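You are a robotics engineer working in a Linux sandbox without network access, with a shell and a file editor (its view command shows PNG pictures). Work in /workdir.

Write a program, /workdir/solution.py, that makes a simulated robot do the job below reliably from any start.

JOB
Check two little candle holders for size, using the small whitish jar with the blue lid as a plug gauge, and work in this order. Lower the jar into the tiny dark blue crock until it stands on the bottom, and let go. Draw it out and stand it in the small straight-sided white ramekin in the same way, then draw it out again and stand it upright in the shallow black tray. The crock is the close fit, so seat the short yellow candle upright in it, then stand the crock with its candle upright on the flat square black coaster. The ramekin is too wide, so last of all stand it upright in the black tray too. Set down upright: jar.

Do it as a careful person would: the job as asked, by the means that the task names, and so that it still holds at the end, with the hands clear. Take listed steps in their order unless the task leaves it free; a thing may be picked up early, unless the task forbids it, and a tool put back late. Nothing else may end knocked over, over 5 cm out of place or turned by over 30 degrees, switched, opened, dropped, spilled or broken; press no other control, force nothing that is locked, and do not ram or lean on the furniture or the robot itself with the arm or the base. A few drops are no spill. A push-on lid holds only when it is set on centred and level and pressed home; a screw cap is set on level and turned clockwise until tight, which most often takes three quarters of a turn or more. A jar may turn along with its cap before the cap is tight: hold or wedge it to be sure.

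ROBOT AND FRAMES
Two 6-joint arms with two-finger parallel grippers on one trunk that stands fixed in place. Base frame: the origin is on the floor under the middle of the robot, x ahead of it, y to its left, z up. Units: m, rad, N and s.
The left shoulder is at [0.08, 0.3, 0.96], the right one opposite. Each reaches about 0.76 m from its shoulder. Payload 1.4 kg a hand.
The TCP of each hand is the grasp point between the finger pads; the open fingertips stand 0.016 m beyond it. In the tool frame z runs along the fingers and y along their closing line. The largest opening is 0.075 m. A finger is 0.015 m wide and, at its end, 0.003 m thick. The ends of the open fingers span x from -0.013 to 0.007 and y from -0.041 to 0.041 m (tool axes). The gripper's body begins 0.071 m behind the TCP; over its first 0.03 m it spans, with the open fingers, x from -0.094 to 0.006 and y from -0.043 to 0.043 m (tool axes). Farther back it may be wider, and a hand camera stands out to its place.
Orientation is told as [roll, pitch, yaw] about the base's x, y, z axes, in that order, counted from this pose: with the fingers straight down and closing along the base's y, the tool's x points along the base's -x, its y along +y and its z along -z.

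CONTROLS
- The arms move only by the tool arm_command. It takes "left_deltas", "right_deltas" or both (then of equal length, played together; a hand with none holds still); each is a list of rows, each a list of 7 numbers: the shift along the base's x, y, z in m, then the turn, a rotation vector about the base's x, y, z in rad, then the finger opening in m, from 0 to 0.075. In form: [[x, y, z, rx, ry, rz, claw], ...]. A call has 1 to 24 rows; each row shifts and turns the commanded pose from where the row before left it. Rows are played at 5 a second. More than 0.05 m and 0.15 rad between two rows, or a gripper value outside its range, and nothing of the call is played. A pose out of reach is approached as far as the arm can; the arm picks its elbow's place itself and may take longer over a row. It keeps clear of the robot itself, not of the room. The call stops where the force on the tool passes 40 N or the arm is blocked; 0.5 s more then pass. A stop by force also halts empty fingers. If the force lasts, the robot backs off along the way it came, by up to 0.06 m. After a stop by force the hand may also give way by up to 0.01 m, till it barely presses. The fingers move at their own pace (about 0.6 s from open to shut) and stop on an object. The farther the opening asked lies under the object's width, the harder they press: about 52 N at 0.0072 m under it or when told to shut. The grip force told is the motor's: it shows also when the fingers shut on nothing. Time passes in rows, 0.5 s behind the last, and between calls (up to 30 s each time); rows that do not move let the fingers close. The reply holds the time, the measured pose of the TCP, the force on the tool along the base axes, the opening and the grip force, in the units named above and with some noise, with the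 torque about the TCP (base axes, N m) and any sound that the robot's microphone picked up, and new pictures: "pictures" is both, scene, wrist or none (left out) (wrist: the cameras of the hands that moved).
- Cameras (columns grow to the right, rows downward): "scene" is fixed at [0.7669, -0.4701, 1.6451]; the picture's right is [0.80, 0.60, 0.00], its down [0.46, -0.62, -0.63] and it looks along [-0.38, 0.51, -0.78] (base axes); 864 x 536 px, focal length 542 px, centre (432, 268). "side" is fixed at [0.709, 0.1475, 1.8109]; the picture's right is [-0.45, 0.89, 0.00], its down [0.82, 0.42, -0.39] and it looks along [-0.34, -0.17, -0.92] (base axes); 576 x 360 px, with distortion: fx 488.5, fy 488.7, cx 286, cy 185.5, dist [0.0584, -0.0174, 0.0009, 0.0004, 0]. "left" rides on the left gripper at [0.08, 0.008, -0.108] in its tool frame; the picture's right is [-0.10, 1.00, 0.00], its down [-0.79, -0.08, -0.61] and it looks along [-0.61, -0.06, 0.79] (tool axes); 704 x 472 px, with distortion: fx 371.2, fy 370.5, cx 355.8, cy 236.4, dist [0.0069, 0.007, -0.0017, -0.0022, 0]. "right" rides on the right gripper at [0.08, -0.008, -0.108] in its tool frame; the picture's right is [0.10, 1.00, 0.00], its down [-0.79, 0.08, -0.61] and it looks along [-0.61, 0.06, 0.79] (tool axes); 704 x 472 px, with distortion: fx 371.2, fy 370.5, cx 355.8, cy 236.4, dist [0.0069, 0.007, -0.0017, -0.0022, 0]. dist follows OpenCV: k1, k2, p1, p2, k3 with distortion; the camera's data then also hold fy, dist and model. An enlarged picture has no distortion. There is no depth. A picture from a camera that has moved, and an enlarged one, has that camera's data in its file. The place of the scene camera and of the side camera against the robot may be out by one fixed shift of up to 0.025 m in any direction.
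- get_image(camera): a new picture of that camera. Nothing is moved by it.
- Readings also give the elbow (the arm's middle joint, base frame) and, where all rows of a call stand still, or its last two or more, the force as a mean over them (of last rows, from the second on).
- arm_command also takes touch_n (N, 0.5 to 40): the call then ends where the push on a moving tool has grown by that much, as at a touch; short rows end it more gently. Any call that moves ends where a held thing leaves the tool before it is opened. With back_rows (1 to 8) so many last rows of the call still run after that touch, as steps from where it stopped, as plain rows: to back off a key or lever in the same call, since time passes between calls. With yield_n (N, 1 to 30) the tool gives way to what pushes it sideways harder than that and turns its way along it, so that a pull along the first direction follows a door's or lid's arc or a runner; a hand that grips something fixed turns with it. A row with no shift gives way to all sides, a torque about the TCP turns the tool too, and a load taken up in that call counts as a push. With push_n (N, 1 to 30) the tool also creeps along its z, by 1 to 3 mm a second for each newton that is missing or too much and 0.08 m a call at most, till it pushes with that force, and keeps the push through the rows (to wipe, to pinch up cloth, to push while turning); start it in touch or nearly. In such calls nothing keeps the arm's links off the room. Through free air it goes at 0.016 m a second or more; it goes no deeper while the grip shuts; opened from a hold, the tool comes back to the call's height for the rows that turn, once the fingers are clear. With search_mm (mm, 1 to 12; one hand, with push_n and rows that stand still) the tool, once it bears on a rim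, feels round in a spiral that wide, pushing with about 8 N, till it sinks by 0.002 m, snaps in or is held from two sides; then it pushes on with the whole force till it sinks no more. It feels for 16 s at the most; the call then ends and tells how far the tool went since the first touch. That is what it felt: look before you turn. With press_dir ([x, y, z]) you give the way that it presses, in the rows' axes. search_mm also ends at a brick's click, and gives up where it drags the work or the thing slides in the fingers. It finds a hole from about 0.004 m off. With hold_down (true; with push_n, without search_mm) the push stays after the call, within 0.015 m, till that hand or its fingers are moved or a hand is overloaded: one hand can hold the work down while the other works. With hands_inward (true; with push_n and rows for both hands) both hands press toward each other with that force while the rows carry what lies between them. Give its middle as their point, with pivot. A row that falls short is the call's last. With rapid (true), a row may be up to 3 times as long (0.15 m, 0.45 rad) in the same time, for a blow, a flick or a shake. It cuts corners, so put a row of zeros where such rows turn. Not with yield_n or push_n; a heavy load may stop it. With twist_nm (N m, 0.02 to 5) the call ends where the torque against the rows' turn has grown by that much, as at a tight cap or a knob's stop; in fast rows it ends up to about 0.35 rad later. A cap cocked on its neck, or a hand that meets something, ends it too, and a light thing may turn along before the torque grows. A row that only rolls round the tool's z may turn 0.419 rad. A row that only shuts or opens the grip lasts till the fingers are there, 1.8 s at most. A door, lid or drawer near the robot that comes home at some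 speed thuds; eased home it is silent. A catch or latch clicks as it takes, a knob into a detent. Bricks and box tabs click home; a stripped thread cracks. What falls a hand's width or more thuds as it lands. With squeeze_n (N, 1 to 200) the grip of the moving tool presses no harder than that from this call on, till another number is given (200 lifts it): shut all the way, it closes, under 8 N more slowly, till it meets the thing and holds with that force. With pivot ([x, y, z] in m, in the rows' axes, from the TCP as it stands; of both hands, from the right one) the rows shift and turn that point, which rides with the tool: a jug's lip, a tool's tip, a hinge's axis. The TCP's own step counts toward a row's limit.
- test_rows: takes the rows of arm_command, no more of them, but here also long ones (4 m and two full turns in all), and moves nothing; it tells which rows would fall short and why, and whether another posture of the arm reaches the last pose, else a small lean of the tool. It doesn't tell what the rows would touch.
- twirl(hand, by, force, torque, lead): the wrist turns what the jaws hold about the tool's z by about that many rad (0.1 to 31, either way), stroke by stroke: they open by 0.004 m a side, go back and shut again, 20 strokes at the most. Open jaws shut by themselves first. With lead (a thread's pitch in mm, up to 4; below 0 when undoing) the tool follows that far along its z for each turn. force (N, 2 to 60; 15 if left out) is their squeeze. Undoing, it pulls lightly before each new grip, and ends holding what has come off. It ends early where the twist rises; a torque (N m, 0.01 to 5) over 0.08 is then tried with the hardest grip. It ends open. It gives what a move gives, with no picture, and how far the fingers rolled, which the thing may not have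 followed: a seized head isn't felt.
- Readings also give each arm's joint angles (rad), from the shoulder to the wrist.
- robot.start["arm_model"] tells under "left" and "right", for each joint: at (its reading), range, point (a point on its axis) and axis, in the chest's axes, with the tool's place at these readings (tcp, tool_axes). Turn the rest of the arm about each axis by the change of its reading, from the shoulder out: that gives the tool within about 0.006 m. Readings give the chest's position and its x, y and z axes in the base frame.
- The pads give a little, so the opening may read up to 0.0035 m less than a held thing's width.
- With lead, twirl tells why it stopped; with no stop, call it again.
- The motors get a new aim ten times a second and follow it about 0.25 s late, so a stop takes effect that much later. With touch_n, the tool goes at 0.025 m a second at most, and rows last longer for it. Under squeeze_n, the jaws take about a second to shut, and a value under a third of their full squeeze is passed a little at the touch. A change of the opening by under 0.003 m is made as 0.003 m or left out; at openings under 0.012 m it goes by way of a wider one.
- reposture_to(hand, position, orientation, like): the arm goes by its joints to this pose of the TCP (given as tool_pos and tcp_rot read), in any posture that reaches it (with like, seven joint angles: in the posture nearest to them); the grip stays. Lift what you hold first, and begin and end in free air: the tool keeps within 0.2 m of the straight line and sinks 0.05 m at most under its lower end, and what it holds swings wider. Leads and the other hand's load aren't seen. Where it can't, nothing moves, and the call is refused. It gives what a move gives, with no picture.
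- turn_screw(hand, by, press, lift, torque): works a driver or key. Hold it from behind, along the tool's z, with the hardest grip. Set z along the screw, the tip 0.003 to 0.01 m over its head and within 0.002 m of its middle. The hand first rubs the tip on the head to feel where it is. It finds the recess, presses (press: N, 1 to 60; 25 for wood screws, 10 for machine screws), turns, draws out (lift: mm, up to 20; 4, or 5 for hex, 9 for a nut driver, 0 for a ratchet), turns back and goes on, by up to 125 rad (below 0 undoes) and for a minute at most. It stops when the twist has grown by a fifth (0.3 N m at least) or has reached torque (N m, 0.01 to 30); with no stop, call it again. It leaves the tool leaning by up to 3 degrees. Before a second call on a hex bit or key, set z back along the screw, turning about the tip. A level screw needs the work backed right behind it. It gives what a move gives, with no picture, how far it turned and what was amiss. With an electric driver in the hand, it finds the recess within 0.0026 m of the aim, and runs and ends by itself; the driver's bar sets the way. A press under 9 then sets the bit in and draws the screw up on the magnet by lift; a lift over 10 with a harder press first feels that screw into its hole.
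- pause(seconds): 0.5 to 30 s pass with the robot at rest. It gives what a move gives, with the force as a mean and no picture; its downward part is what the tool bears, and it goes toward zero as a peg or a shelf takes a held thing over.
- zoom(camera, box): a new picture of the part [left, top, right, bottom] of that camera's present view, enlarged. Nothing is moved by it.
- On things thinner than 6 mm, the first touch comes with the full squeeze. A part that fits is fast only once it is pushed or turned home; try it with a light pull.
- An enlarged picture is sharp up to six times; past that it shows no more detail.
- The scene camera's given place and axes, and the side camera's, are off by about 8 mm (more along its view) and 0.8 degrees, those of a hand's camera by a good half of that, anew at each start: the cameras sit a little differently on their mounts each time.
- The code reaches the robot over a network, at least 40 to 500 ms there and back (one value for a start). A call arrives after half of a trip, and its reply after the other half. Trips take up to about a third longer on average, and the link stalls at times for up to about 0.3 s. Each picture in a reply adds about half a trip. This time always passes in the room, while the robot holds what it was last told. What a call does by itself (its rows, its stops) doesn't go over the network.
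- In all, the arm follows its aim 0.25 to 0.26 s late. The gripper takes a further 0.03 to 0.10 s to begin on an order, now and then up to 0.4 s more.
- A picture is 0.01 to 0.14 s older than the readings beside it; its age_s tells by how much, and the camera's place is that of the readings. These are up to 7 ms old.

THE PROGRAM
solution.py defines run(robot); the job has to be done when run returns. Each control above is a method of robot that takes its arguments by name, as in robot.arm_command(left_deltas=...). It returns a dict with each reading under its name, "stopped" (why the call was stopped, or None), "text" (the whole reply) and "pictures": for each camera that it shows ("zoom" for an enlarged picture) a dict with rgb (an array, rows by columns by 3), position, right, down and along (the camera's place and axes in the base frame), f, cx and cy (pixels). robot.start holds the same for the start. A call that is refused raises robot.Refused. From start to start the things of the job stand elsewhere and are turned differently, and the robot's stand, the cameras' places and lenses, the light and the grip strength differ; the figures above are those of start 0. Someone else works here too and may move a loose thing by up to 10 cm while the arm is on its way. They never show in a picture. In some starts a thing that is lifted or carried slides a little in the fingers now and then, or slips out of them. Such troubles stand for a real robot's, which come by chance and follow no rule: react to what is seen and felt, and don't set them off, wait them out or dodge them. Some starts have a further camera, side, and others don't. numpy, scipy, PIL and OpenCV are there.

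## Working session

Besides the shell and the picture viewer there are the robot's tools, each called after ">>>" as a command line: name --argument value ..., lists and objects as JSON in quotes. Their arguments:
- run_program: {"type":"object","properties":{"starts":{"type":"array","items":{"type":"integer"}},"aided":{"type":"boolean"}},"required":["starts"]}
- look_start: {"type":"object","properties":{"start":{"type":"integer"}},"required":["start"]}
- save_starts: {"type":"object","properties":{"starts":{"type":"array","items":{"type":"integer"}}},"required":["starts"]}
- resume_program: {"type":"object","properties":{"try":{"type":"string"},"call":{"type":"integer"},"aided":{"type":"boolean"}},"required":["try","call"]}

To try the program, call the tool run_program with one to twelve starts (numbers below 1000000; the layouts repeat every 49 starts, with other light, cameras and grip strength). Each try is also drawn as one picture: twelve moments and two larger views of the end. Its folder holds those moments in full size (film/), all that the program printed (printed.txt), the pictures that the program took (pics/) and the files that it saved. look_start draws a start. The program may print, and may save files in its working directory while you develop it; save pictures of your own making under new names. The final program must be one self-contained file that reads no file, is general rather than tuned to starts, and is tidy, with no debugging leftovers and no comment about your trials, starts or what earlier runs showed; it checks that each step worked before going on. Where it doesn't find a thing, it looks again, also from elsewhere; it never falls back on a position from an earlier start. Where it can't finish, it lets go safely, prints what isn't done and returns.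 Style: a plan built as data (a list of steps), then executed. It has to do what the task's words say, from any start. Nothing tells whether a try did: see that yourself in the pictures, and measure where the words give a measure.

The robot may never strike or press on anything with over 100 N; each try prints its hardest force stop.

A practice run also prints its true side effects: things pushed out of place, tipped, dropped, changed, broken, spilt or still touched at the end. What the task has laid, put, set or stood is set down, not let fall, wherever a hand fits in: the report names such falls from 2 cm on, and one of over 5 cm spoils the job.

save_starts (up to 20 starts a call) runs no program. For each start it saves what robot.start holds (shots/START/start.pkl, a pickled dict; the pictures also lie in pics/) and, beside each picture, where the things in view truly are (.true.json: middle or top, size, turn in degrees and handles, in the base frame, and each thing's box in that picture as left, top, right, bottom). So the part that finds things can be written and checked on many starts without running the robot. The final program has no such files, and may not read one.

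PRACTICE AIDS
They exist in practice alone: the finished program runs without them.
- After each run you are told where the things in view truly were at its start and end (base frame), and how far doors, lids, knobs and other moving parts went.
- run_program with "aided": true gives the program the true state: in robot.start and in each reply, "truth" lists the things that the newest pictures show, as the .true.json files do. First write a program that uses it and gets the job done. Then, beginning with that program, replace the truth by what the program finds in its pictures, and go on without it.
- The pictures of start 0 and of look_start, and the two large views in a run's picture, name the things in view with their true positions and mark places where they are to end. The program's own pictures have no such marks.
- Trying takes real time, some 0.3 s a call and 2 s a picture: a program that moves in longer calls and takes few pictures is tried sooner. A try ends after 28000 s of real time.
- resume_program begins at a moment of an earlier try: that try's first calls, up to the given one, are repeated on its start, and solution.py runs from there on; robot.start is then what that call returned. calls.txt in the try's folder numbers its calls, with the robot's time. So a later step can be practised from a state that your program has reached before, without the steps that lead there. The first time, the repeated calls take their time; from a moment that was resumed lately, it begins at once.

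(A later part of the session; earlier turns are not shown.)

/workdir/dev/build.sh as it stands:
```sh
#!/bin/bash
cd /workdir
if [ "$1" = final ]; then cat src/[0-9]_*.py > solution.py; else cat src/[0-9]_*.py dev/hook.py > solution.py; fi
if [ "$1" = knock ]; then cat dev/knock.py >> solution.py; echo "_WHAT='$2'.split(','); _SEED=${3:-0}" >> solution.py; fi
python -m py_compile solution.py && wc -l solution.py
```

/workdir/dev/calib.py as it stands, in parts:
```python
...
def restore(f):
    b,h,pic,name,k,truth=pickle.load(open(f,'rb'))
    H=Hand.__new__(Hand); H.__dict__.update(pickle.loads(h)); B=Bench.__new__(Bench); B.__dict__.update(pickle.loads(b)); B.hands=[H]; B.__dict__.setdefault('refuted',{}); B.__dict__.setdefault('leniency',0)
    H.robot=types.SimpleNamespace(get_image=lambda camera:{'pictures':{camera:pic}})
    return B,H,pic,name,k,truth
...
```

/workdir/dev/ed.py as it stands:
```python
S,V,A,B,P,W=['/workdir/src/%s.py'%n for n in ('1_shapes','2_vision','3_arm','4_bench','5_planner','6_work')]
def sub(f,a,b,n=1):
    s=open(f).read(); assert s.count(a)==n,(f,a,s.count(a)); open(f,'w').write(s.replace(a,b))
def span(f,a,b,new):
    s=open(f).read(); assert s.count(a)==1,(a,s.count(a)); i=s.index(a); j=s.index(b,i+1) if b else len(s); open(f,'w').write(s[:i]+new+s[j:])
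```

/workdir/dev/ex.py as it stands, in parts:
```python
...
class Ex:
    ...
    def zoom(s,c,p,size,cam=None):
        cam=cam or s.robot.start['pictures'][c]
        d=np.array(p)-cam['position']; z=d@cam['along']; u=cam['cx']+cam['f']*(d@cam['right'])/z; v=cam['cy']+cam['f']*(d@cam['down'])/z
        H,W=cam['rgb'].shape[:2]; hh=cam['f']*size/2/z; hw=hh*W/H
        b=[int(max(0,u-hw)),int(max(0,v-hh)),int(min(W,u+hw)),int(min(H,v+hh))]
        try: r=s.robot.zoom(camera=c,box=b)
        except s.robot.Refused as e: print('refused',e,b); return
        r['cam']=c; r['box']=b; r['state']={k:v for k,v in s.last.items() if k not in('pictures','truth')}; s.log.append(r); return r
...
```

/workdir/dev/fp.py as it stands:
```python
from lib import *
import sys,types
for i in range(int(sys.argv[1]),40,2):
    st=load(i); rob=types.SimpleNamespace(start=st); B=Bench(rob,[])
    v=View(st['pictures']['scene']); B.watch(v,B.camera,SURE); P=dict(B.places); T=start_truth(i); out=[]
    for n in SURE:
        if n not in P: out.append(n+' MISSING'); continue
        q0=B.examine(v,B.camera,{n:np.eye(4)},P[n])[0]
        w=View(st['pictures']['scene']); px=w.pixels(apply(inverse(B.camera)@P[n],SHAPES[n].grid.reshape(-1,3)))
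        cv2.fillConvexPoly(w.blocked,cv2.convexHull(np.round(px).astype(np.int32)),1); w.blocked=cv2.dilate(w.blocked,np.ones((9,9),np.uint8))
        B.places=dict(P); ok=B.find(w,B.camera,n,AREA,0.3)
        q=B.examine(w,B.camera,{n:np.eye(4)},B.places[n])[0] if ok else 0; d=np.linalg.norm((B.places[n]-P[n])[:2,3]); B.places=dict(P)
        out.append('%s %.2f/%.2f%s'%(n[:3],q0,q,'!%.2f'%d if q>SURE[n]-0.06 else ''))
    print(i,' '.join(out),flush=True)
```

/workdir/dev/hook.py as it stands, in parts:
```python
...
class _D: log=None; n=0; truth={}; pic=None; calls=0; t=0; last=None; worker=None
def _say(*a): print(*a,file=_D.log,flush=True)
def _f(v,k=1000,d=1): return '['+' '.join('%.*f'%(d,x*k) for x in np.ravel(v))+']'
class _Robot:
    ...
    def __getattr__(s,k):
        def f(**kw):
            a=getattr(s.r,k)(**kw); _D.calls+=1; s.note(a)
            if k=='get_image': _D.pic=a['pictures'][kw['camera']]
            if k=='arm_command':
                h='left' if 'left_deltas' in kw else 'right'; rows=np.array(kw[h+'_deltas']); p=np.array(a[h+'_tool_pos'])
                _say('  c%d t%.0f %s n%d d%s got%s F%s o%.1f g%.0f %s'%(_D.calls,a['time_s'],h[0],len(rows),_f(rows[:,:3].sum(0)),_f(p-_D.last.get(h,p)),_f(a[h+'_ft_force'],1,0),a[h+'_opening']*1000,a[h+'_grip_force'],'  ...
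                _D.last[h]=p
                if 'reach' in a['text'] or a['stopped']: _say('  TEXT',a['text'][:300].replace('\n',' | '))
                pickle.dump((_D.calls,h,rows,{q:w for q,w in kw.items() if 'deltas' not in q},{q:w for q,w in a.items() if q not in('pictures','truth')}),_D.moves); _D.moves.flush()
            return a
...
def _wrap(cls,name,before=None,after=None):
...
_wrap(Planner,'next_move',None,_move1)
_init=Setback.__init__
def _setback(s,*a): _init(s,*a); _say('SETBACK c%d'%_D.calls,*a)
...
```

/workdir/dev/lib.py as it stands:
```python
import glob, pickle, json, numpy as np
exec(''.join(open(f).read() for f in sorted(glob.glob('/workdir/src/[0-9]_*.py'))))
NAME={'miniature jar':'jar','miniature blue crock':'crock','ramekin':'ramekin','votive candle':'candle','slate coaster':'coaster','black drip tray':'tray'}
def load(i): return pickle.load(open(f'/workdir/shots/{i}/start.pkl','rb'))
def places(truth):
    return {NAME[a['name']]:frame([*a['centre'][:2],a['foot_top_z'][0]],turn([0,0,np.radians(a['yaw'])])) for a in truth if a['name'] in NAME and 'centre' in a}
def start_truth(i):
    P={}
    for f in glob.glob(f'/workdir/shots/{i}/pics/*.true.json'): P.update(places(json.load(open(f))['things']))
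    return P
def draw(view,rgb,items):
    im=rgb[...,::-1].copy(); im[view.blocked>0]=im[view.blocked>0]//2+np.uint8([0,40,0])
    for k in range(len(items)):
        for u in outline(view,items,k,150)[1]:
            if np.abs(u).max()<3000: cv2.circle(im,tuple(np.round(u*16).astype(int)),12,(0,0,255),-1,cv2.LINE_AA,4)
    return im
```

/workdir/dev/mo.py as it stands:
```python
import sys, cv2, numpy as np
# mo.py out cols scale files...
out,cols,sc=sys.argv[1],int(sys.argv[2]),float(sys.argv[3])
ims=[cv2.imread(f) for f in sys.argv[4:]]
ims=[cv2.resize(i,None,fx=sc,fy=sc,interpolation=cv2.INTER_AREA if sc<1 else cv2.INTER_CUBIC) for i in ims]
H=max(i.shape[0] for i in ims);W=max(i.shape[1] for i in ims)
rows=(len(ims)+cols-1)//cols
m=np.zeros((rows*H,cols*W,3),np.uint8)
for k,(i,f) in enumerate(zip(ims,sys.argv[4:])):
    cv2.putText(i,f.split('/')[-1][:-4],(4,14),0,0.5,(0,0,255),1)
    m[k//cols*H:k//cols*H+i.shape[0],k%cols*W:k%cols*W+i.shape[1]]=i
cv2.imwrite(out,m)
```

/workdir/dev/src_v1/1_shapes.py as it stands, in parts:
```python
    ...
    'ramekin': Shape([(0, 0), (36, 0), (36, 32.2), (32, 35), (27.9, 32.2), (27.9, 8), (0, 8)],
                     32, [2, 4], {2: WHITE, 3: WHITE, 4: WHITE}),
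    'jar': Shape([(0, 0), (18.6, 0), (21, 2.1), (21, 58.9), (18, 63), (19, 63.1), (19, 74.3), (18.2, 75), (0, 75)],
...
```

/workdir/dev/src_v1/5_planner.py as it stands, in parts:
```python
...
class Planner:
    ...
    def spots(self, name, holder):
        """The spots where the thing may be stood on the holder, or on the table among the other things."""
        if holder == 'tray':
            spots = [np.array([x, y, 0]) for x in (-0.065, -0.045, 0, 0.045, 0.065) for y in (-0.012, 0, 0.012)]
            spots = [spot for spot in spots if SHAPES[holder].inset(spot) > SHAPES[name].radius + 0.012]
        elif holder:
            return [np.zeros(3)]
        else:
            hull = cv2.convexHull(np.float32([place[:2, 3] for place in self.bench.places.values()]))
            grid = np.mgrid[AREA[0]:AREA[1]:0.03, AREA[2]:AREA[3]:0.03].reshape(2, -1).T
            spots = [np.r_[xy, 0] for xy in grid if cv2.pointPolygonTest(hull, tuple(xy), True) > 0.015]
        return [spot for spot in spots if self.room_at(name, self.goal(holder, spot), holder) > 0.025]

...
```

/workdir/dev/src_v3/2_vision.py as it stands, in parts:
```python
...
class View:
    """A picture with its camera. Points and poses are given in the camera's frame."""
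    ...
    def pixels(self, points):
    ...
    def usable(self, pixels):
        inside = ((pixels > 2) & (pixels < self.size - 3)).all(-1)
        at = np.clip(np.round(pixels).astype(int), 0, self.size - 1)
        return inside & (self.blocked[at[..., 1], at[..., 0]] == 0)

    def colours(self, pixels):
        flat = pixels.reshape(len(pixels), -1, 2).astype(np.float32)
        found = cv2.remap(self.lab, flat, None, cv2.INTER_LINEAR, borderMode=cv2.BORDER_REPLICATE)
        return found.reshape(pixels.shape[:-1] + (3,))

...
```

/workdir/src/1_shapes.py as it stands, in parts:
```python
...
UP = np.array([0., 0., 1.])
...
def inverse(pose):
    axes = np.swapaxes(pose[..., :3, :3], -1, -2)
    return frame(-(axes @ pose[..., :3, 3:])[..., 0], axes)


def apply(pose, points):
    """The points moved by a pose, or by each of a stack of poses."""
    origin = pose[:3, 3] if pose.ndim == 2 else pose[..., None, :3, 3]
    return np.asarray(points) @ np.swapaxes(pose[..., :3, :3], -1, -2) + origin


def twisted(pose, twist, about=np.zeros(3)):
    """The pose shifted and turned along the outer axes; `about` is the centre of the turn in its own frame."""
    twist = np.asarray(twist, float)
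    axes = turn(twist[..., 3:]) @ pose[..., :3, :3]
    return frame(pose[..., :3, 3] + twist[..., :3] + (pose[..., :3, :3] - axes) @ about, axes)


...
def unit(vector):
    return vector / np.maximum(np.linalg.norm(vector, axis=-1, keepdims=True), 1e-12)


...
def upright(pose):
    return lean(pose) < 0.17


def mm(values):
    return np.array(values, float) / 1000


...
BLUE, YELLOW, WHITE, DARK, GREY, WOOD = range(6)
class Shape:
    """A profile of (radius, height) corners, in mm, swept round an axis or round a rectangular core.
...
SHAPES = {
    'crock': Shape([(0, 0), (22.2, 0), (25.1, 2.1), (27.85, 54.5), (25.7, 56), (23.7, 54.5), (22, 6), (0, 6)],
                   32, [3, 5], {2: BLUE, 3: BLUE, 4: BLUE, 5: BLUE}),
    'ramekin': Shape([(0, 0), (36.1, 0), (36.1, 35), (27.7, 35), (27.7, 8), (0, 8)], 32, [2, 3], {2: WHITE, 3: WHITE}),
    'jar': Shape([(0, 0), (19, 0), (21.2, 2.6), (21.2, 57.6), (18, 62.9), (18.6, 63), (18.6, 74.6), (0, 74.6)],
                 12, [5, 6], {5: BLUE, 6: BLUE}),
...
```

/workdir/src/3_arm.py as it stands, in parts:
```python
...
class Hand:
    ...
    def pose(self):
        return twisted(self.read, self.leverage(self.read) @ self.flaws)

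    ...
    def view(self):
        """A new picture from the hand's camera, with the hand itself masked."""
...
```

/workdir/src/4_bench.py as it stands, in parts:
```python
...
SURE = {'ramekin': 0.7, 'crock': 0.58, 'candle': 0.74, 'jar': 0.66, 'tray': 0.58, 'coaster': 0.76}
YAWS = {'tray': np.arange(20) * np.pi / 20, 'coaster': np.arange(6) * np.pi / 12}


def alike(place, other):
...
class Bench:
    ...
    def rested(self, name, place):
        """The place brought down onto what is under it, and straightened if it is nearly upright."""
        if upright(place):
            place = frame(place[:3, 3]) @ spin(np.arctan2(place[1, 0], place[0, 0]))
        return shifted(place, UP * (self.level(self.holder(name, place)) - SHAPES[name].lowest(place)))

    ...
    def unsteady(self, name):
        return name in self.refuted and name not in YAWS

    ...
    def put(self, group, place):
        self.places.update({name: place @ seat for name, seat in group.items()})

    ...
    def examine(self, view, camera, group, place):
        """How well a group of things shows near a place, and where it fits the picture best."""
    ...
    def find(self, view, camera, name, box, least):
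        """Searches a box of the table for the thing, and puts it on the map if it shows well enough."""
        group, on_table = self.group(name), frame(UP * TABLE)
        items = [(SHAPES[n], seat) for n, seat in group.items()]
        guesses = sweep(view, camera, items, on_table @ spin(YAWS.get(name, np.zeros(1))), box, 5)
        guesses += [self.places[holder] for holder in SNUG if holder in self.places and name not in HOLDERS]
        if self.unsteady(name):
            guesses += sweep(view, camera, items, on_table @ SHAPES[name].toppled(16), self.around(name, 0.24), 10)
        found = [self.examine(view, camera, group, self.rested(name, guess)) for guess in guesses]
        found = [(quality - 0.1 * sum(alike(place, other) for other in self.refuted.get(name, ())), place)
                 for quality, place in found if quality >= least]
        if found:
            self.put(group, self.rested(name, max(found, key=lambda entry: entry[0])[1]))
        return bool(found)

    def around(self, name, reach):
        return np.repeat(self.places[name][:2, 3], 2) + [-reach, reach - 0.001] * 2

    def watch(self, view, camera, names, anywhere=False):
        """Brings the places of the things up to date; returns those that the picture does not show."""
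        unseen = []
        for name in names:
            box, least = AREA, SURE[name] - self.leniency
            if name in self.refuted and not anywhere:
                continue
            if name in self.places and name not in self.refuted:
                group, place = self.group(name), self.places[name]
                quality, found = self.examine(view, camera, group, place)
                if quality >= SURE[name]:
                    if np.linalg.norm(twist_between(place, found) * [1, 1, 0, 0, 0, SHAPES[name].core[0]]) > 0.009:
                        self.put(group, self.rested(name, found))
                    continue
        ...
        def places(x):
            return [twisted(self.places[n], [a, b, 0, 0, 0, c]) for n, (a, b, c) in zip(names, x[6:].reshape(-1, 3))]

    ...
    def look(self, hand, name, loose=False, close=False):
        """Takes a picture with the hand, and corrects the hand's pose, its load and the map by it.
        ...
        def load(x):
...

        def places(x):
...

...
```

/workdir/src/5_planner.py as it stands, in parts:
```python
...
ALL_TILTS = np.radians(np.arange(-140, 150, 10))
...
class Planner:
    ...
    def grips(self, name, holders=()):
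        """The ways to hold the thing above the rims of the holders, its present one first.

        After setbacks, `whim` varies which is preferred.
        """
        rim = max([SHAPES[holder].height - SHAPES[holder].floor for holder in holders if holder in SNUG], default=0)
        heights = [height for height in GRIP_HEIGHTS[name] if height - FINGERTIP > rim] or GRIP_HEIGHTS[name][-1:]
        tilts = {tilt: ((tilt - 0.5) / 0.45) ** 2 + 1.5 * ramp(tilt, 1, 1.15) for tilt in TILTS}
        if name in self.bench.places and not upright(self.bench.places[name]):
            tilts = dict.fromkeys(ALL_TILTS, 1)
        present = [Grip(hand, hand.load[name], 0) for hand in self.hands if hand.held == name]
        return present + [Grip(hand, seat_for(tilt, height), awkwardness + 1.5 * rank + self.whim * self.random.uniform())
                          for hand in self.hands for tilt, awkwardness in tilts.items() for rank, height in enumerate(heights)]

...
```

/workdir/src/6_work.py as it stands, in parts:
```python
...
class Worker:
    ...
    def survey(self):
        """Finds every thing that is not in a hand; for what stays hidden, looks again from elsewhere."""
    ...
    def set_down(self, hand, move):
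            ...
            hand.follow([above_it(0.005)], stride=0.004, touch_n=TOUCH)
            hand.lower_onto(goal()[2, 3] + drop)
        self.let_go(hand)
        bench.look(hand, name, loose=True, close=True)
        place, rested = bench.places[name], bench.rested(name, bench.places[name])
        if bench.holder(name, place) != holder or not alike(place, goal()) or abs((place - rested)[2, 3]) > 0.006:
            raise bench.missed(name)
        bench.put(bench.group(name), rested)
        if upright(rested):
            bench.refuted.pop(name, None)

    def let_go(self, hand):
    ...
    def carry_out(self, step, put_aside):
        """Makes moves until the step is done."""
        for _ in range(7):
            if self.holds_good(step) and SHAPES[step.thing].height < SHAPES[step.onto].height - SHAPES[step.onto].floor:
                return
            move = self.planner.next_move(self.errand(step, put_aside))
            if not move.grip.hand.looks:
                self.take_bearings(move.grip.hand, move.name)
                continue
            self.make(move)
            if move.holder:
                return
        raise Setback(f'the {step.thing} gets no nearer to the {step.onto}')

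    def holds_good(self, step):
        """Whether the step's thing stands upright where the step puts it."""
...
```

```bash
cd /workdir/dev && python - <<'E'
from ed import *
sub(S,"""    'ramekin': Shape([(0, 0), (36.1, 0), (36.1, 35), (27.7, 35), (27.7, 8), (0, 8)], 32, [2, 3], {2: WHITE, 3: WHITE}),
""","""    'ramekin': Shape([(0, 0), (36.1, 0), (36.1, 35.3), (32, 38.2), (27.7, 35.3), (27.7, 8), (0, 8)],
                     32, [2, 3, 4], {2: WHITE, 3: WHITE, 4: WHITE}),
""")
E
cat > relook.py <<'E'
# re-run the recorded looks with the present source, chaining nothing: relative error to the truth
from calib import *
import collections,lib
R=collections.defaultdict(list); want=sys.argv[2].split(',')
for f in sorted(glob.glob('/workdir/runs/0[1-9]*/looks/[0-9]*.pkl'))[int(sys.argv[1])::2]:
    if f<'/workdir/runs/015': continue
    B,H,pic,n,k,truth=restore(f); H.last_view=None
    if not H.load or not n or not (H.held in want or n in want): continue
    try: B.look(H,n,**k)
    except Setback as e: print(f,e); continue
    last=max(t['call'] for t in truth.values())
    if all(truth[q]['call']==last for q in (n,H.held)):
        mid=lambda q:UP*truth[q]['size'][2]/2
        e=(apply(H.pose@H.load[H.held],mid(H.held))-apply(B.places[n],mid(n))-np.array(truth[H.held]['centre'])+truth[n]['centre'])*1000
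        R[H.held,n].append((np.hypot(*e[:2]),e[2],f.split('/')[3],f[-7:-4]))
for k,v in R.items():
    a=np.array([x[:2] for x in v]); print(k,len(v),'xy',np.round(np.percentile(a[:,0],[50,90,100]),1),'z',np.round(np.percentile(a[:,1],[0,10,50,90,100]),1),[(x[2],x[3],round(x[0])) for x in sorted(v)[-3:]])
E
export OMP_NUM_THREADS=1; (python relook.py 0 ramekin & python relook.py 1 ramekin; wait); (python fp.py 0 > /tmp/fp0 2>&1 & python fp.py 1 > /tmp/fp1 2>&1; wait); sort -n /tmp/fp0 /tmp/fp1 | awk '{printf "%s ", $3}'
```

```text
('jar', 'ramekin') 30 xy [1.  2.4 3.3] z [-1.1 -0.7 -0.2  0.4  0.7] [('020_start20', '015', 3), ('016_start10', '014', 3), ('016_start9', '017', 3)]
('ramekin', 'tray') 21 xy [1.6 3.1 3.5] z [-1.7 -1.5 -1.  -0.2  1.3] [('016_start11', '046', 3), ('021_start22', '060', 3), ('015_start7', '045', 3)]
('jar', 'ramekin') 30 xy [1.1 2.1 2.9] z [-1.2 -0.9 -0.3  0.3  0.8] [('016_start13', '014', 2), ('016_start12', '015', 2), ('016_start9', '014', 3)]
('ramekin', 'tray') 24 xy [1.  2.3 7.6] z [-2.2 -1.7 -0.9 -0.3  3.2] [('016_start15', '044', 2), ('016_start11', '045', 4), ('015_start7', '044', 8)]
0.75/0.46 0.76/0.54 0.89/0.42 0.88/0.37 0.89/0.55 0.87/0.41 0.71/0.43 0.76/0.36 0.87/0.46 0.78/0.47 0.86/0.32 0.83/0.43 0.83/0.50 0.90/0.57 0.78/0.48 0.83/0.42 0.79/0.41 0.80/0.52 0.89/0.40 0.79/0.41 0.85/0.60 0.85/0.53 0.84/0.38 0.83/0.56 0.83/0.43 0.86/0.37 0.83/0.49 0.87/0.46 0.79/0.40 0.85/0.38 0.89/0.33 0.88/0.45 0.77/0.38 0.80/0.34 0.87/0.33 0.80/0.33 0.85/0.40 0.88/0.42 0.85/0.44 0.89/0.36 
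```

```bash
cd /workdir/dev && python - <<'E'
from ed import *
sub(S,"32, [2, 3, 4], {2: WHITE","32, [2, 4], {2: WHITE")
E
export OMP_NUM_THREADS=1; (python relook.py 0 ramekin & python relook.py 1 ramekin; wait); (python fp.py 0 > /tmp/fp0 2>&1 & python fp.py 1 > /tmp/fp1 2>&1; wait); sort -n /tmp/fp0 /tmp/fp1 | awk '{printf "%s ", $3}'
```

```text
('jar', 'ramekin') 30 xy [1.  2.3 3.1] z [-1.1 -0.7 -0.2  0.3  0.7] [('020_start20', '015', 2), ('016_start10', '014', 3), ('016_start9', '017', 3)]
('ramekin', 'tray') 21 xy [1.6 3.1 3.4] z [-1.7 -1.5 -1.  -0.2  1.3] [('016_start11', '046', 3), ('021_start22', '060', 3), ('015_start7', '045', 3)]
('jar', 'ramekin') 30 xy [1.1 2.2 2.9] z [-1.2 -1.  -0.3  0.3  0.9] [('016_start12', '015', 2), ('016_start13', '014', 3), ('016_start9', '014', 3)]
('ramekin', 'tray') 24 xy [1.  2.3 7.6] z [-2.2 -1.7 -0.9 -0.3  3.2] [('016_start15', '044', 2), ('016_start11', '045', 4), ('015_start7', '044', 8)]
0.94/0.45 0.97/0.58 0.99/0.41 0.99/0.42 0.99/0.55 0.99/0.43 0.92/0.42 0.99/0.35 0.95/0.44 0.93/0.45 0.98/0.37 0.99/0.38 0.95/0.53 0.97/0.58 0.92/0.47 0.95/0.38 0.96/0.41 0.94/0.51 0.99/0.39 0.95/0.39 0.93/0.55 0.96/0.53 0.99/0.39 0.94/0.57 0.96/0.47 0.97/0.37 0.95/0.50 0.92/0.49 0.96/0.42 0.98/0.43 0.99/0.35 0.99/0.51 0.98/0.00 0.95/0.34 0.99/0.41 0.96/0.32 0.95/0.42 0.96/0.41 0.96/0.42 0.98/0.37 
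```

```bash
cd /workdir/dev && cat > wick.py <<'E'
from calib import *
def mark(view,pose,foot,out):
    patch=np.mgrid[-2:2.1:0.4,-2:2.1:0.4,0:3.1:1.5].reshape(3,-1).T/1000*[1,1,out]+foot
    px=view.pixels(apply(pose,patch))
    if not view.usable(px).all(): return None
    c=view.colours(px); return np.linalg.norm((c-np.median(c,0))*view.contrast,axis=1).max()
R=[];ims=[]
for f in sorted(glob.glob('/workdir/runs/0[12]*/looks/[0-9]*.pkl')):
    if f<'/workdir/runs/015': continue
    B,H,pic,n,k,truth=restore(f); H.last_view=None
    if not (n=='candle' or H.held=='candle'): continue
    try: B.look(H,n,**k)
    except Setback: continue
    v=H.last_view; pose=inverse(H.mount)@H.load['candle'] if H.held=='candle' else inverse(H.pose@H.mount)@B.places['candle']
    for end,out in ((0.0495,1),(0,-1)):
        e=inverse(pose)[:3,3]-UP*end; el=np.arcsin(unit(e)[2]*out)
        if el>0.15:
            side=unit(np.cross(UP,e)); a=mark(v,pose,UP*end,out); b=[mark(v,pose,UP*end+side*s,out) for s in (-0.009,0.009)]
            if a is not None:
                R.append((round(el*57),round(np.linalg.norm(e)*1000),round(a),[round(x) for x in b if x],f[14:26]+f[-8:-4] if '022' in f[14:18] else ''))
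                c=v.pixels(apply(pose,UP*end)); ims.append((el,cv2.resize(cv2.getRectSubPix(pic['rgb'][...,::-1].copy(),(60,60),tuple(map(float,c))),(120,120))[::-1,::-1]))
for r in sorted(R): print(*r,end=' | ')
ims=[i for _,i in sorted(ims,key=lambda t:t[0])]; ims=ims[:len(ims)//12*12]
cv2.imwrite('/tmp/m.png',np.vstack([np.hstack(ims[i:i+12]) for i in range(0,len(ims),12)]))
E
OMP_NUM_THREADS=1 python wick.py
```

```text
9 134 38 [39, 8]  | 9 134 40 [37, 7]  | 9 139 45 [89, 12]  | 9 166 39 [69, 14]  | 9 169 40 [19, 53]  | 9 203 27 [1, 14]  | 9 206 41 [48, 46]  | 9 210 26 [4, 24]  | 10 135 45 [20, 53]  | 10 136 44 [19, 48]  | 10 163 34 [26, 37]  | 10 201 28 [63, 8]  | 10 207 24 [3, 19]  | 11 162 32 [35, 37]  | 11 166 37 [59, 25]  | 11 171 29 [14, 15] 022_start24//032 | 11 188 36 [44, 29]  | 11 202 27 [16, 46]  | 12 141 65 [1, 12]  | 12 141 68 [1, 7]  | 13 140 63 [5, 54]  | 13 140 66 [1, 37]  | 13 141 45 [16, 15]  | 13 146 34 [25, 10]  | 13 147 33 [23, 10]  | 13 147 33 [27, 30]  | 13 166 34 [44, 22]  | 13 200 33 [36, 23]  | 13 208 18 [49, 49] 022_start24//047 | 13 215 17 [11, 1]  | 14 147 32 [24, 9]  | 14 148 31 [18, 10]  | 14 201 24 [21, 1]  | 15 197 37 [10, 10]  | 16 175 33 [5, 5]  | 16 210 26 [16, 17]  | 16 212 21 [5, 5]  | 17 169 48 [5, 9]  | 17 209 23 [7, 6]  | 18 191 5 [5, 7] 022_start24//054 | 18 215 31 [2, 3]  | 18 217 32 [3, 4]  | 19 220 22 [6, 5]  | 20 128 43 [13, 6]  | 20 129 41 [12, 7]  | 20 129 43 [15, 7]  | 21 129 42 [17, 8]  | 21 197 26 [3, 3]  | 22 128 45 [6, 8]  | 22 203 39 [5, 6]  | 22 222 36 [3, 7]  | 22 224 26 [2, 3]  | 23 131 20 [7, 10]  | 23 131 21 [9, 12]  | 23 131 23 [11, 13]  | 23 132 24 [9, 12]  | 23 157 38 [6, 5]  | 23 194 25 [3, 6]  | 23 209 36 [6, 7]  | 24 130 29 [7, 8]  | 24 202 29 [8, 9]  | 25 159 32 [5, 6]  | 25 194 29 [5, 5]  | 26 210 44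 [7, 7]  | 26 213 24 [3, 5]  | 27 206 22 [5, 6]  | 27 207 30 [5, 6]  | 29 315 8 [4, 4]  | 32 200 30 [4, 4]  | 34 204 20 [2, 3]  | 50 174 31 [5, 4] 022_start24//033 | 51 96 36 [3, 3] 022_start24//036 | 51 96 39 [3, 3] 022_start24//037 | 51 97 56 [4, 6] 022_start24//035 | 52 96 37 [4, 3] 022_start24//038 | 53 126 47 [4, 4] 022_start24//034 | 55 157 28 [3, 3] 022_start24//039 | 61 207 2 [2, 2] 022_start24//046 | 67 229 4 [3, 3] 022_start24//040 | 71 143 2 [2, 3] 022_start24//043 | 71 143 2 [3, 2] 022_start24//044 | 71 143 2 [3, 3] 022_start24//045 | 71 174 3 [3, 3] 022_start24//041 | 73 144 4 [3, 4] 022_start24//042 | 
```

```bash
cd /workdir/dev && python - <<'E'
from ed import *
sub(B,"""            self.put(group, self.rested(name, max(found, key=lambda entry: entry[0])[1]))
        return bool(found)
""","""            self.put(group, self.rested(name, max(found, key=lambda entry: entry[0])[1]))
            if name == 'candle' and self.unsteady(name) and camera is self.camera:
                self.check_wick(view)
        return bool(found)

    def check_wick(self, view):
        \"\"\"Turns the candle end for end on the map if an enlarged picture shows that it is the other way round.\"\"\"
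        shape, back, half = SHAPES['candle'], inverse(self.camera), view.size // 8
        centre = np.clip(view.pixels(apply(back @ self.places['candle'], shape.middle)), half, view.size - half)
        box = np.r_[centre - half, centre + half].astype(int).tolist()
        view = View(self.robot.zoom(camera='scene', box=box)['pictures']['zoom'])
        quality, place = self.examine(view, self.camera, {'candle': np.eye(4)}, self.places['candle'])
        flip = twisted(np.eye(4), [0, 0, 0, np.pi, 0, 0], shape.middle)
        for pose, expected in (back @ place, True), (back @ place @ flip, False):
            if quality > 0.5 and unit(inverse(pose)[:3, 3])[2] > 0.33:
                colours = view.colours(view.pixels(apply(pose, WICK))) * view.contrast
                if (np.linalg.norm(colours - np.median(colours, 0), axis=1).max() > 12) != expected:
                    self.places['candle'] = self.places['candle'] @ flip
""")
sub(B,"""YAWS = {'tray': np.arange(20) * np.pi / 20, 'coaster': np.arange(6) * np.pi / 12}
""","""YAWS = {'tray': np.arange(20) * np.pi / 20, 'coaster': np.arange(6) * np.pi / 12}
WICK = mm(np.mgrid[-3:3.1:0.4, -3:3.1:0.4, 50:53.1:1.5].reshape(3, -1).T)
""")
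sub(W,"""        if upright(rested):
            bench.refuted.pop(name, None)
""","""        if holder:
            bench.refuted.pop(name, None)
""")
sub(W,"""            if move.holder:
                return
""","""            if move.holder:
                return
            if self.bench.unsteady(move.name) and upright(move.attitude):
                self.survey()
""")
sub(P,"""            tilts = dict.fromkeys(ALL_TILTS, 1)
""","""            tilts, heights = dict.fromkeys(ALL_TILTS, 1), [0.65 * SHAPES[name].height]
""")
s=open('hook.py').read()
s=s.replace("            if k=='arm_command':","            if k=='zoom': z=a['pictures']['zoom']; pickle.dump(z,open('looks/z%03d.pkl'%_D.calls,'wb')); cv2.imwrite('looks/z%03d.jpg'%_D.calls,z['rgb'][...,::-1])\n            if k=='arm_command':")
s=s.replace("_init=Setback","_wrap(Bench,'check_wick',lambda b,v:b.places['candle'],lambda b,c,r,v:_say('WICK c%d'%_D.calls,_f(c[:3,2],1,2),'>',_f(b.places['candle'][:3,2],1,2)))\n_init=Setback")
open('hook.py','w').write(s)
E
./build.sh knock candle 2
```

```text
1601 solution.py
```

>>> run_program --starts '[27]' --aided true

```text
start 27: the program ran to its end; ended at 667 s after 452 calls; force stops 0; side effects: none; picture: runs/023_start27/film.png
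truly, at the start (base frame, m): miniature jar middle [0.531, 0.102, 0.917], turned 150.0 degrees; blue pot top [0.598, -0.001, 0.886], turned -134.0 degrees; ramekin top [0.653, 0.098, 0.888], turned -13.0 degrees; black drip tray middle [0.6, 0.346, 0.892], turned 20.0 degrees; votive candle middle [0.478, -0.043, 0.905], turned -11.0 degrees; miniature blue crock middle [0.598, -0.001, 0.908], turned -134.0 degrees; slate coaster middle [0.66, -0.156, 0.884], turned 180.0 degrees; ramekin middle [0.653, 0.098, 0.897], turned -13.0 degrees; canning table middle drawer middle [0.656, 0.45, 0.743], slid to 0.0 (shut 0.0, open 0.36); canning table right drawer middle [0.656, -0.143, 0.743], slid to 0.0 (shut 0.0, open 0.36); juice glass middle [0.81, -0.25, 0.925], turned -90.0 degrees; half-frozen pork cube middle [0.787, 0.503, 0.898], turned 150.0 degrees; half-frozen pork cube middle [0.81, 0.464, 0.898], turned -90.0 degrees
truly, at the end (base frame, m): miniature jar middle [0.548, 0.312, 0.921], turned -180.0 degrees; blue pot top [0.661, -0.157, 0.894], turned -155.0 degrees; ramekin top [0.643, 0.37, 0.892], turned -32.0 degrees; black drip tray middle [0.6, 0.346, 0.892], turned 20.0 degrees; votive candle middle [0.661, -0.158, 0.919], turned -178.0 degrees; miniature blue crock middle [0.661, -0.157, 0.916], turned -155.0 degrees; slate coaster middle [0.66, -0.156, 0.884], turned 180.0 degrees; ramekin middle [0.643, 0.37, 0.901], turned -32.0 degrees
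truly, parts that move: canning table middle drawer slides from 0 (shut) to 360 (open) mm: 0 at the start, 0 to 0 on the way, 0 at the end; canning table right drawer slides from 0 (shut) to 360 (open) mm: 0 at the start, 0 to 0 on the way, 0 at the end; tortilla press lever turns from 0 (shut) to 100 (open) degrees: -0 at the start, -0 to -0 on the way, -0 at the end
Setback: laid down on purpose.
Setback: the fingers did not close on the candle.
Setback: the candle is not where it should be.
Setback: the candle is not where it should be.
```

```bash
cd /workdir && grep -v '^  c' runs/023_start27/dbg.txt | cut -c1-200 | sed -n '/KNOCK/,$p' | grep -v '^L' | head -24; python dev/mo.py /tmp/m.png 3 0.6 runs/023_start27/looks/z*.jpg; python - <<'E'
import pickle,glob
for f in sorted(glob.glob('/workdir/runs/023_start27/looks/z*.pkl')):
    z=pickle.load(open(f,'rb')); print({k:(v.shape if k=='rgb' else v) for k,v in z.items()})
f=open('/workdir/runs/023_start27/moves.pkl','rb'); z=pickle.load(f)['pictures']['scene']; print({k:(v.shape if k=='rgb' else v) for k,v in z.items()})
E
```

```text
KNOCK candle [525.0 0.0 0.0] [0.00 1.00 0.00] cost 4.7
W11 c152 unseen ['tray'] moved [] maperr ram[21 -12] cro[20 -8] can[19 -9] tra[24 -10] coa[20 -9] jar[22 -9]
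W12 c169 unseen ['jar'] moved [] maperr ram[22 -10] cro[21 -9] tra[24 -10] coa[19 -10] jar[22 -9]
SETBACK c185 laid down on purpose
WICK c189 [0.05 1.00 -0.07] > [0.05 1.00 -0.07]
W13 c189 unseen [] moved ['candle[7 -17]'] maperr ram[21 -10] cro[20 -8] tra[24 -10] coa[19 -10] jar[22 -9] can[20 -10] candle axis[0.05 1.00 -0.07] truetilt 90
MOVE left candle > None [525 150 0] tilt -40 effort 4.6 
W14 c192 unseen [] moved [] maperr ram[21 -10] cro[20 -8] tra[24 -10] coa[19 -10] jar[22 -9] can[20 -10] candle axis[0.05 1.00 -0.07] truetilt 90
W15 c213 unseen ['tray', 'jar'] moved [] maperr ram[21 -10] cro[18 -7] tra[24 -10] coa[20 -10] jar[22 -9]
  TEXT time_s: 320.1 | left_tool_pos: [0.3108, 0.2327, 0.9641] | left_tcp_rot: [-0.34, 0.508, -2.08] | left_ft_force: [-3.9, 2.3, -0.7] | left_moment: [0.01, -0.07, -0.01] | left_opening: 0.0748 | lef
  TEXT time_s: 321.1 | left_tool_pos: [0.31, 0.2336, 0.9617] | left_tcp_rot: [-0.349, 0.501, -2.068] | left_ft_force: [-2.5, 2.8, -0.1] | left_moment: [0.04, -0.04, -0.02] | left_opening: 0.0748 | lef
SETBACK c233 the left hand was stopped on its way
WICK c235 [0.00 0.00 1.00] > [0.00 0.00 1.00]
W16 c235 unseen [] moved ['candle[2 -0]'] maperr ram[21 -9] cro[18 -8] tra[24 -12] coa[20 -10] jar[22 -7] can[23 -8] candle axis[0.00 0.00 1.00] truetilt 0
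MOVE left candle > crock [0 0 0] tilt 55 effort 1.0 
W17 c238 unseen [] moved [] maperr ram[21 -9] cro[18 -8] tra[24 -12] coa[20 -10] jar[22 -7] can[-25 -36] candle axis[0.00 0.00 1.00] truetilt 0
SETBACK c252 the fingers did not close on the candle
WICK c258 [0.58 0.81 0.08] > [0.58 0.81 0.08]
W18 c258 unseen [] moved ['candle[31 -5]'] maperr ram[21 -10] cro[18 -8] tra[24 -12] coa[20 -10] jar[22 -7] can[25 -5] candle axis[0.58 0.81 0.08] truetilt 0
MOVE left candle > None [525 25 0] tilt 130 effort 18.6 LYING
W19 c261 unseen ['tray', 'jar'] moved [] maperr ram[21 -10] cro[18 -8] tra[24 -12] coa[20 -10] jar[22 -7] can[25 -5] candle axis[0.58 0.81 0.08] truetilt 0
  TEXT time_s: 421.6 | left_tool_pos: [0.5683, 0.2071, 0.9074] | left_tcp_rot: [0.014, -0.887, 1.173] | left_ft_force: [-1.5, 2.2, -0.1] | left_moment: [-0.07, 0.03, -0.02] | left_opening: 0.0748 | le
  TEXT time_s: 423.3 | left_tool_pos: [0.5687, 0.2068, 0.9051] | left_tcp_rot: [0.01, -0.887, 1.176] | left_ft_force: [1.5, -0.2, -0.5] | left_moment: [-0.02, 0.04, 0.01] | left_opening: 0.0748 | left
  TEXT time_s: 430.6 | left_tool_pos: [0.5669, 0.2071, 0.9049] | left_tcp_rot: [-0.005, -0.904, 1.213] | left_ft_force: [-0.2, 0.9, 1.2] | left_moment: [-0.02, 0.02, -0.01] | left_opening: 0.0748 | le
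{'position': array([ 0.1314, -0.4518,  1.5976]), 'right': array([ 0.77 , -0.638,  0.   ]), 'down': array([-0.4559, -0.5503, -0.6995]), 'along': array([ 0.4463,  0.5387, -0.7146]), 'f': 2160.7, 'cx': 400.0, 'cy': 96.0, 'age_s': 0.082, 'rgb': (536, 864, 3)}
{'position': array([ 0.1314, -0.4518,  1.5976]), 'right': array([ 0.77 , -0.638,  0.   ]), 'down': array([-0.4559, -0.5503, -0.6995]), 'along': array([ 0.4463,  0.5387, -0.7146]), 'f': 2160.7, 'cx': 604.0, 'cy': 296.0, 'age_s': 0.051, 'rgb': (536, 864, 3)}
{'position': array([ 0.1314, -0.4518,  1.5976]), 'right': array([ 0.77 , -0.638,  0.   ]), 'down': array([-0.4559, -0.5503, -0.6995]), 'along': array([ 0.4463,  0.5387, -0.7146]), 'f': 2160.7, 'cx': 552.0, 'cy': 376.0, 'age_s': 0.067, 'rgb': (536, 864, 3)}
{'position': array([ 0.1314, -0.4518,  1.5976]), 'right': array([ 0.77 , -0.638,  0.   ]), 'down': array([-0.4559, -0.5503, -0.6995]), 'along': array([ 0.4463,  0.5387, -0.7146]), 'f': 2160.7, 'cx': 516.0, 'cy': 232.0, 'age_s': 0.064, 'rgb': (536, 864, 3)}
{'position': array([ 0.1314, -0.4518,  1.5976]), 'right': array([ 0.77 , -0.638,  0.   ]), 'down': array([-0.4559, -0.5503, -0.6995]), 'along': array([ 0.4463,  0.5387, -0.7146]), 'f': 540.2, 'cx': 432.0, 'cy': 268.0, 'age_s': 0.098, 'rgb': (536, 864, 3)}
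```

```bash
cd /workdir && grep -v '^  c' runs/023_start27/dbg.txt | cut -c1-190 | sed -n '/^W16/,/MOVE . *crock > coas/p' | grep -v TEXT | sed 's/maperr.*jar\[[^]]*\]//' | head -40; python dev/mo.py /tmp/m.png 4 0.45 runs/023_start27/looks/z*.jpg runs/023_start27/looks/0{40,41,42,43,44,45,46,47}.jpg
```

```text
W16 c235 unseen [] moved ['candle[2 -0]']  can[23 -8] candle axis[0.00 0.00 1.00] truetilt 0
MOVE left candle > crock [0 0 0] tilt 55 effort 1.0 
W17 c238 unseen [] moved []  can[-25 -36] candle axis[0.00 0.00 1.00] truetilt 0
L40 c239 l candle: ram 0.18/0.7 cro 0.32/0.9 tra 0.06/0.4 coa 0.01/0.8 jar 0.00/0.4 can 0.46/1.0 | jump[-6.6 -15.4 -9.2][-0.8 1.3 -0.9] z5.9 lean2.7 0.5s 
L41 c245 l candle: ram 0.40/0.5 cro 0.34/0.9 tra 0.10/0.4 coa 0.03/0.8 jar 0.00/0.4 can 0.51/1.0 | jump[-6.0 -4.5 3.2][-0.4 0.1 0.1] z1.3 lean2.5 0.5s 
L42 c248 l candle: ram 0.11/0.2 cro 0.15/0.8 tra 0.17/0.4 coa 0.03/0.6 can 0.54/1.0 | jump[0.6 -1.0 1.5][0.0 -0.0 0.1] z-4.6 lean1.5 0.4s 
SETBACK c252 the fingers did not close on the candle
WICK c258 [0.58 0.81 0.08] > [0.58 0.81 0.08]
W18 c258 unseen [] moved ['candle[31 -5]']  can[25 -5] candle axis[0.58 0.81 0.08] truetilt 0
MOVE left candle > None [525 25 0] tilt 130 effort 18.6 LYING
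W19 c261 unseen ['tray', 'jar'] moved []  can[25 -5] candle axis[0.58 0.81 0.08] truetilt 0
L43 c262 l candle: ram 0.22/0.9 tra 0.54/0.9 jar 0.13/0.4 can 0.45/1.0 | jump[6.8 4.3 8.5][0.1 -0.5 -0.1] z13.8 lean86.1 0.4s 
L44 c268 l candle: ram 0.17/0.6 tra 0.09/0.7 jar 0.75/0.1 can 0.37/1.0 | jump[0.3 -1.9 -0.4][-0.0 0.1 -0.1] z15.3 lean85.2 0.4s 
L45 c271 l candle: ram 0.15/0.4 tra 0.11/0.6 jar 0.67/0.1 can 0.36/1.0 | jump[-0.2 -0.9 -0.6][-0.1 0.1 0.0] z17.9 lean84.7 0.4s 
L46 c282 l candle: ram 0.21/0.3 tra 0.81/0.5 jar 0.73/0.0 can 0.38/1.0 | jump[1.2 0.2 -4.4][-0.0 -0.3 -0.1] z27.0 lean80.1 0.4s 
L47 c292 l candle: ram 0.14/0.3 tra 0.84/0.5 jar 0.51/0.2 can 0.38/1.0 | jump[0.8 0.6 -0.5][0.0 -0.2 0.0] z26.4 lean79.1 0.4s 
L48 c301 l candle: tra 0.52/0.6 jar 0.30/0.3 can 0.38/1.0 | jump[0.7 -0.2 -0.6][-0.1 -0.0 0.1] z13.2 lean76.6 0.4s 
W20 c315 unseen [] moved [] 
SETBACK c316 the candle is not where it should be
L49 c316 l None: can 0.28/0.6 cro 0.34/1.0 coa 1.00/0.2 | jump[0.1 0.5 0.5][-0.1 -0.2 0.1] slip[0.0 0.0 0.0] lean89.9 0.2s FAIL the candle is not where it should be
W21 c318 unseen [] moved [] 
MOVE left candle > None [525 25 0] tilt 129 effort 19.4 LYING
W22 c320 unseen [] moved [] 
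SETBACK c321 the candle is not where it should be
L50 c321 l None: can 0.27/0.5 cro 0.46/1.0 coa 0.20/0.2 | jump[-0.1 0.5 0.2][-0.2 -0.1 0.0] slip[0.0 0.0 0.0] lean89.5 0.2s FAIL the candle is not where it should be
WICK c329 [0.00 0.00 1.00] > [0.00 0.00 1.00]
W23 c329 unseen [] moved ['candle[9 11]']  can[21 -8] candle axis[0.00 0.00 1.00] truetilt 0
MOVE left candle > crock [0 0 0] tilt 55 effort 2.2 
W24 c332 unseen ['jar'] moved []  can[21 -8] candle axis[0.00 0.00 1.00] truetilt 0
L51 c333 l candle: ram 0.95/1.0 cro 0.91/1.0 tra 0.79/0.9 jar 0.92/0.8 can 0.94/1.0 | jump[5.3 6.2 -1.3][0.5 -0.7 0.1] z-0.4 lean0.5 0.4s 
L52 c336 l candle: ram 0.88/1.0 cro 0.88/0.8 tra 0.73/0.9 jar 0.94/0.8 can 0.93/1.0 | jump[0.8 -0.6 -0.5][0.0 0.2 0.1] z-0.1 lean0.7 0.4s 
L53 c339 l candle: ram 0.87/0.8 cro 0.91/0.6 tra 0.81/0.8 jar 0.93/0.7 can 0.95/1.0 | jump[-0.2 0.3 0.6][-0.0 0.1 0.0] z0.6 lean0.0 0.4s 
W25 c346 unseen ['ramekin', 'tray', 'jar'] moved [] 
L54 c347 l crock: can 0.94/0.8 cro 0.97/0.7 coa 0.96/0.6 | jump[0.4 1.3 -0.1][0.6 -0.9 0.2] slip[-0.5 0.2 -0.0] lean1.3 rel[-46.3 -1.6 81.2] true[-47 -1 82] 0.3s 
L55 c350 l crock: can 0.95/0.8 cro 0.93/0.6 coa 1.00/0.6 | jump[-0.0 0.5 -0.3][0.1 -0.2 0.1] slip[-0.0 -0.0 0.1] lean0.2 rel[-18.1 -1.3 69.5] true[-19 -1 70] 0.3s 
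L56 c353 l crock: can 0.95/0.8 cro 0.97/0.5 coa 0.96/0.7 | jump[-0.2 0.9 0.1][-0.1 -0.1 0.0] slip[-0.0 -0.0 0.1] lean0.3 rel[0.5 0.6 59.1] true[0 1 60] 0.3s 
L57 c358 l crock: can 1.00/0.4 ram 0.98/0.3 cro 0.97/0.6 coa 0.96/0.6 | jump[0.5 1.3 0.2][0.0 -0.1 -0.1] slip[0.2 -0.0 -0.2] lean0.4 rel[0.1 1.5 40.5] true[0 2 41] 0.3s 
L58 c365 l candle: ram 0.99/0.5 cro 0.96/0.8 coa 1.00/0.7 can 0.94/0.5 | jump[0.2 -0.1 0.9][-0.1 -0.0 -0.0] z6.2 lean2.0 0.3s 
MOVE right crock > coaster [0 0 0] tilt 50 effort 0.7 
W26 c368 unseen ['ramekin', 'crock', 'jar', 'candle'] moved []  can[19 -8]
```

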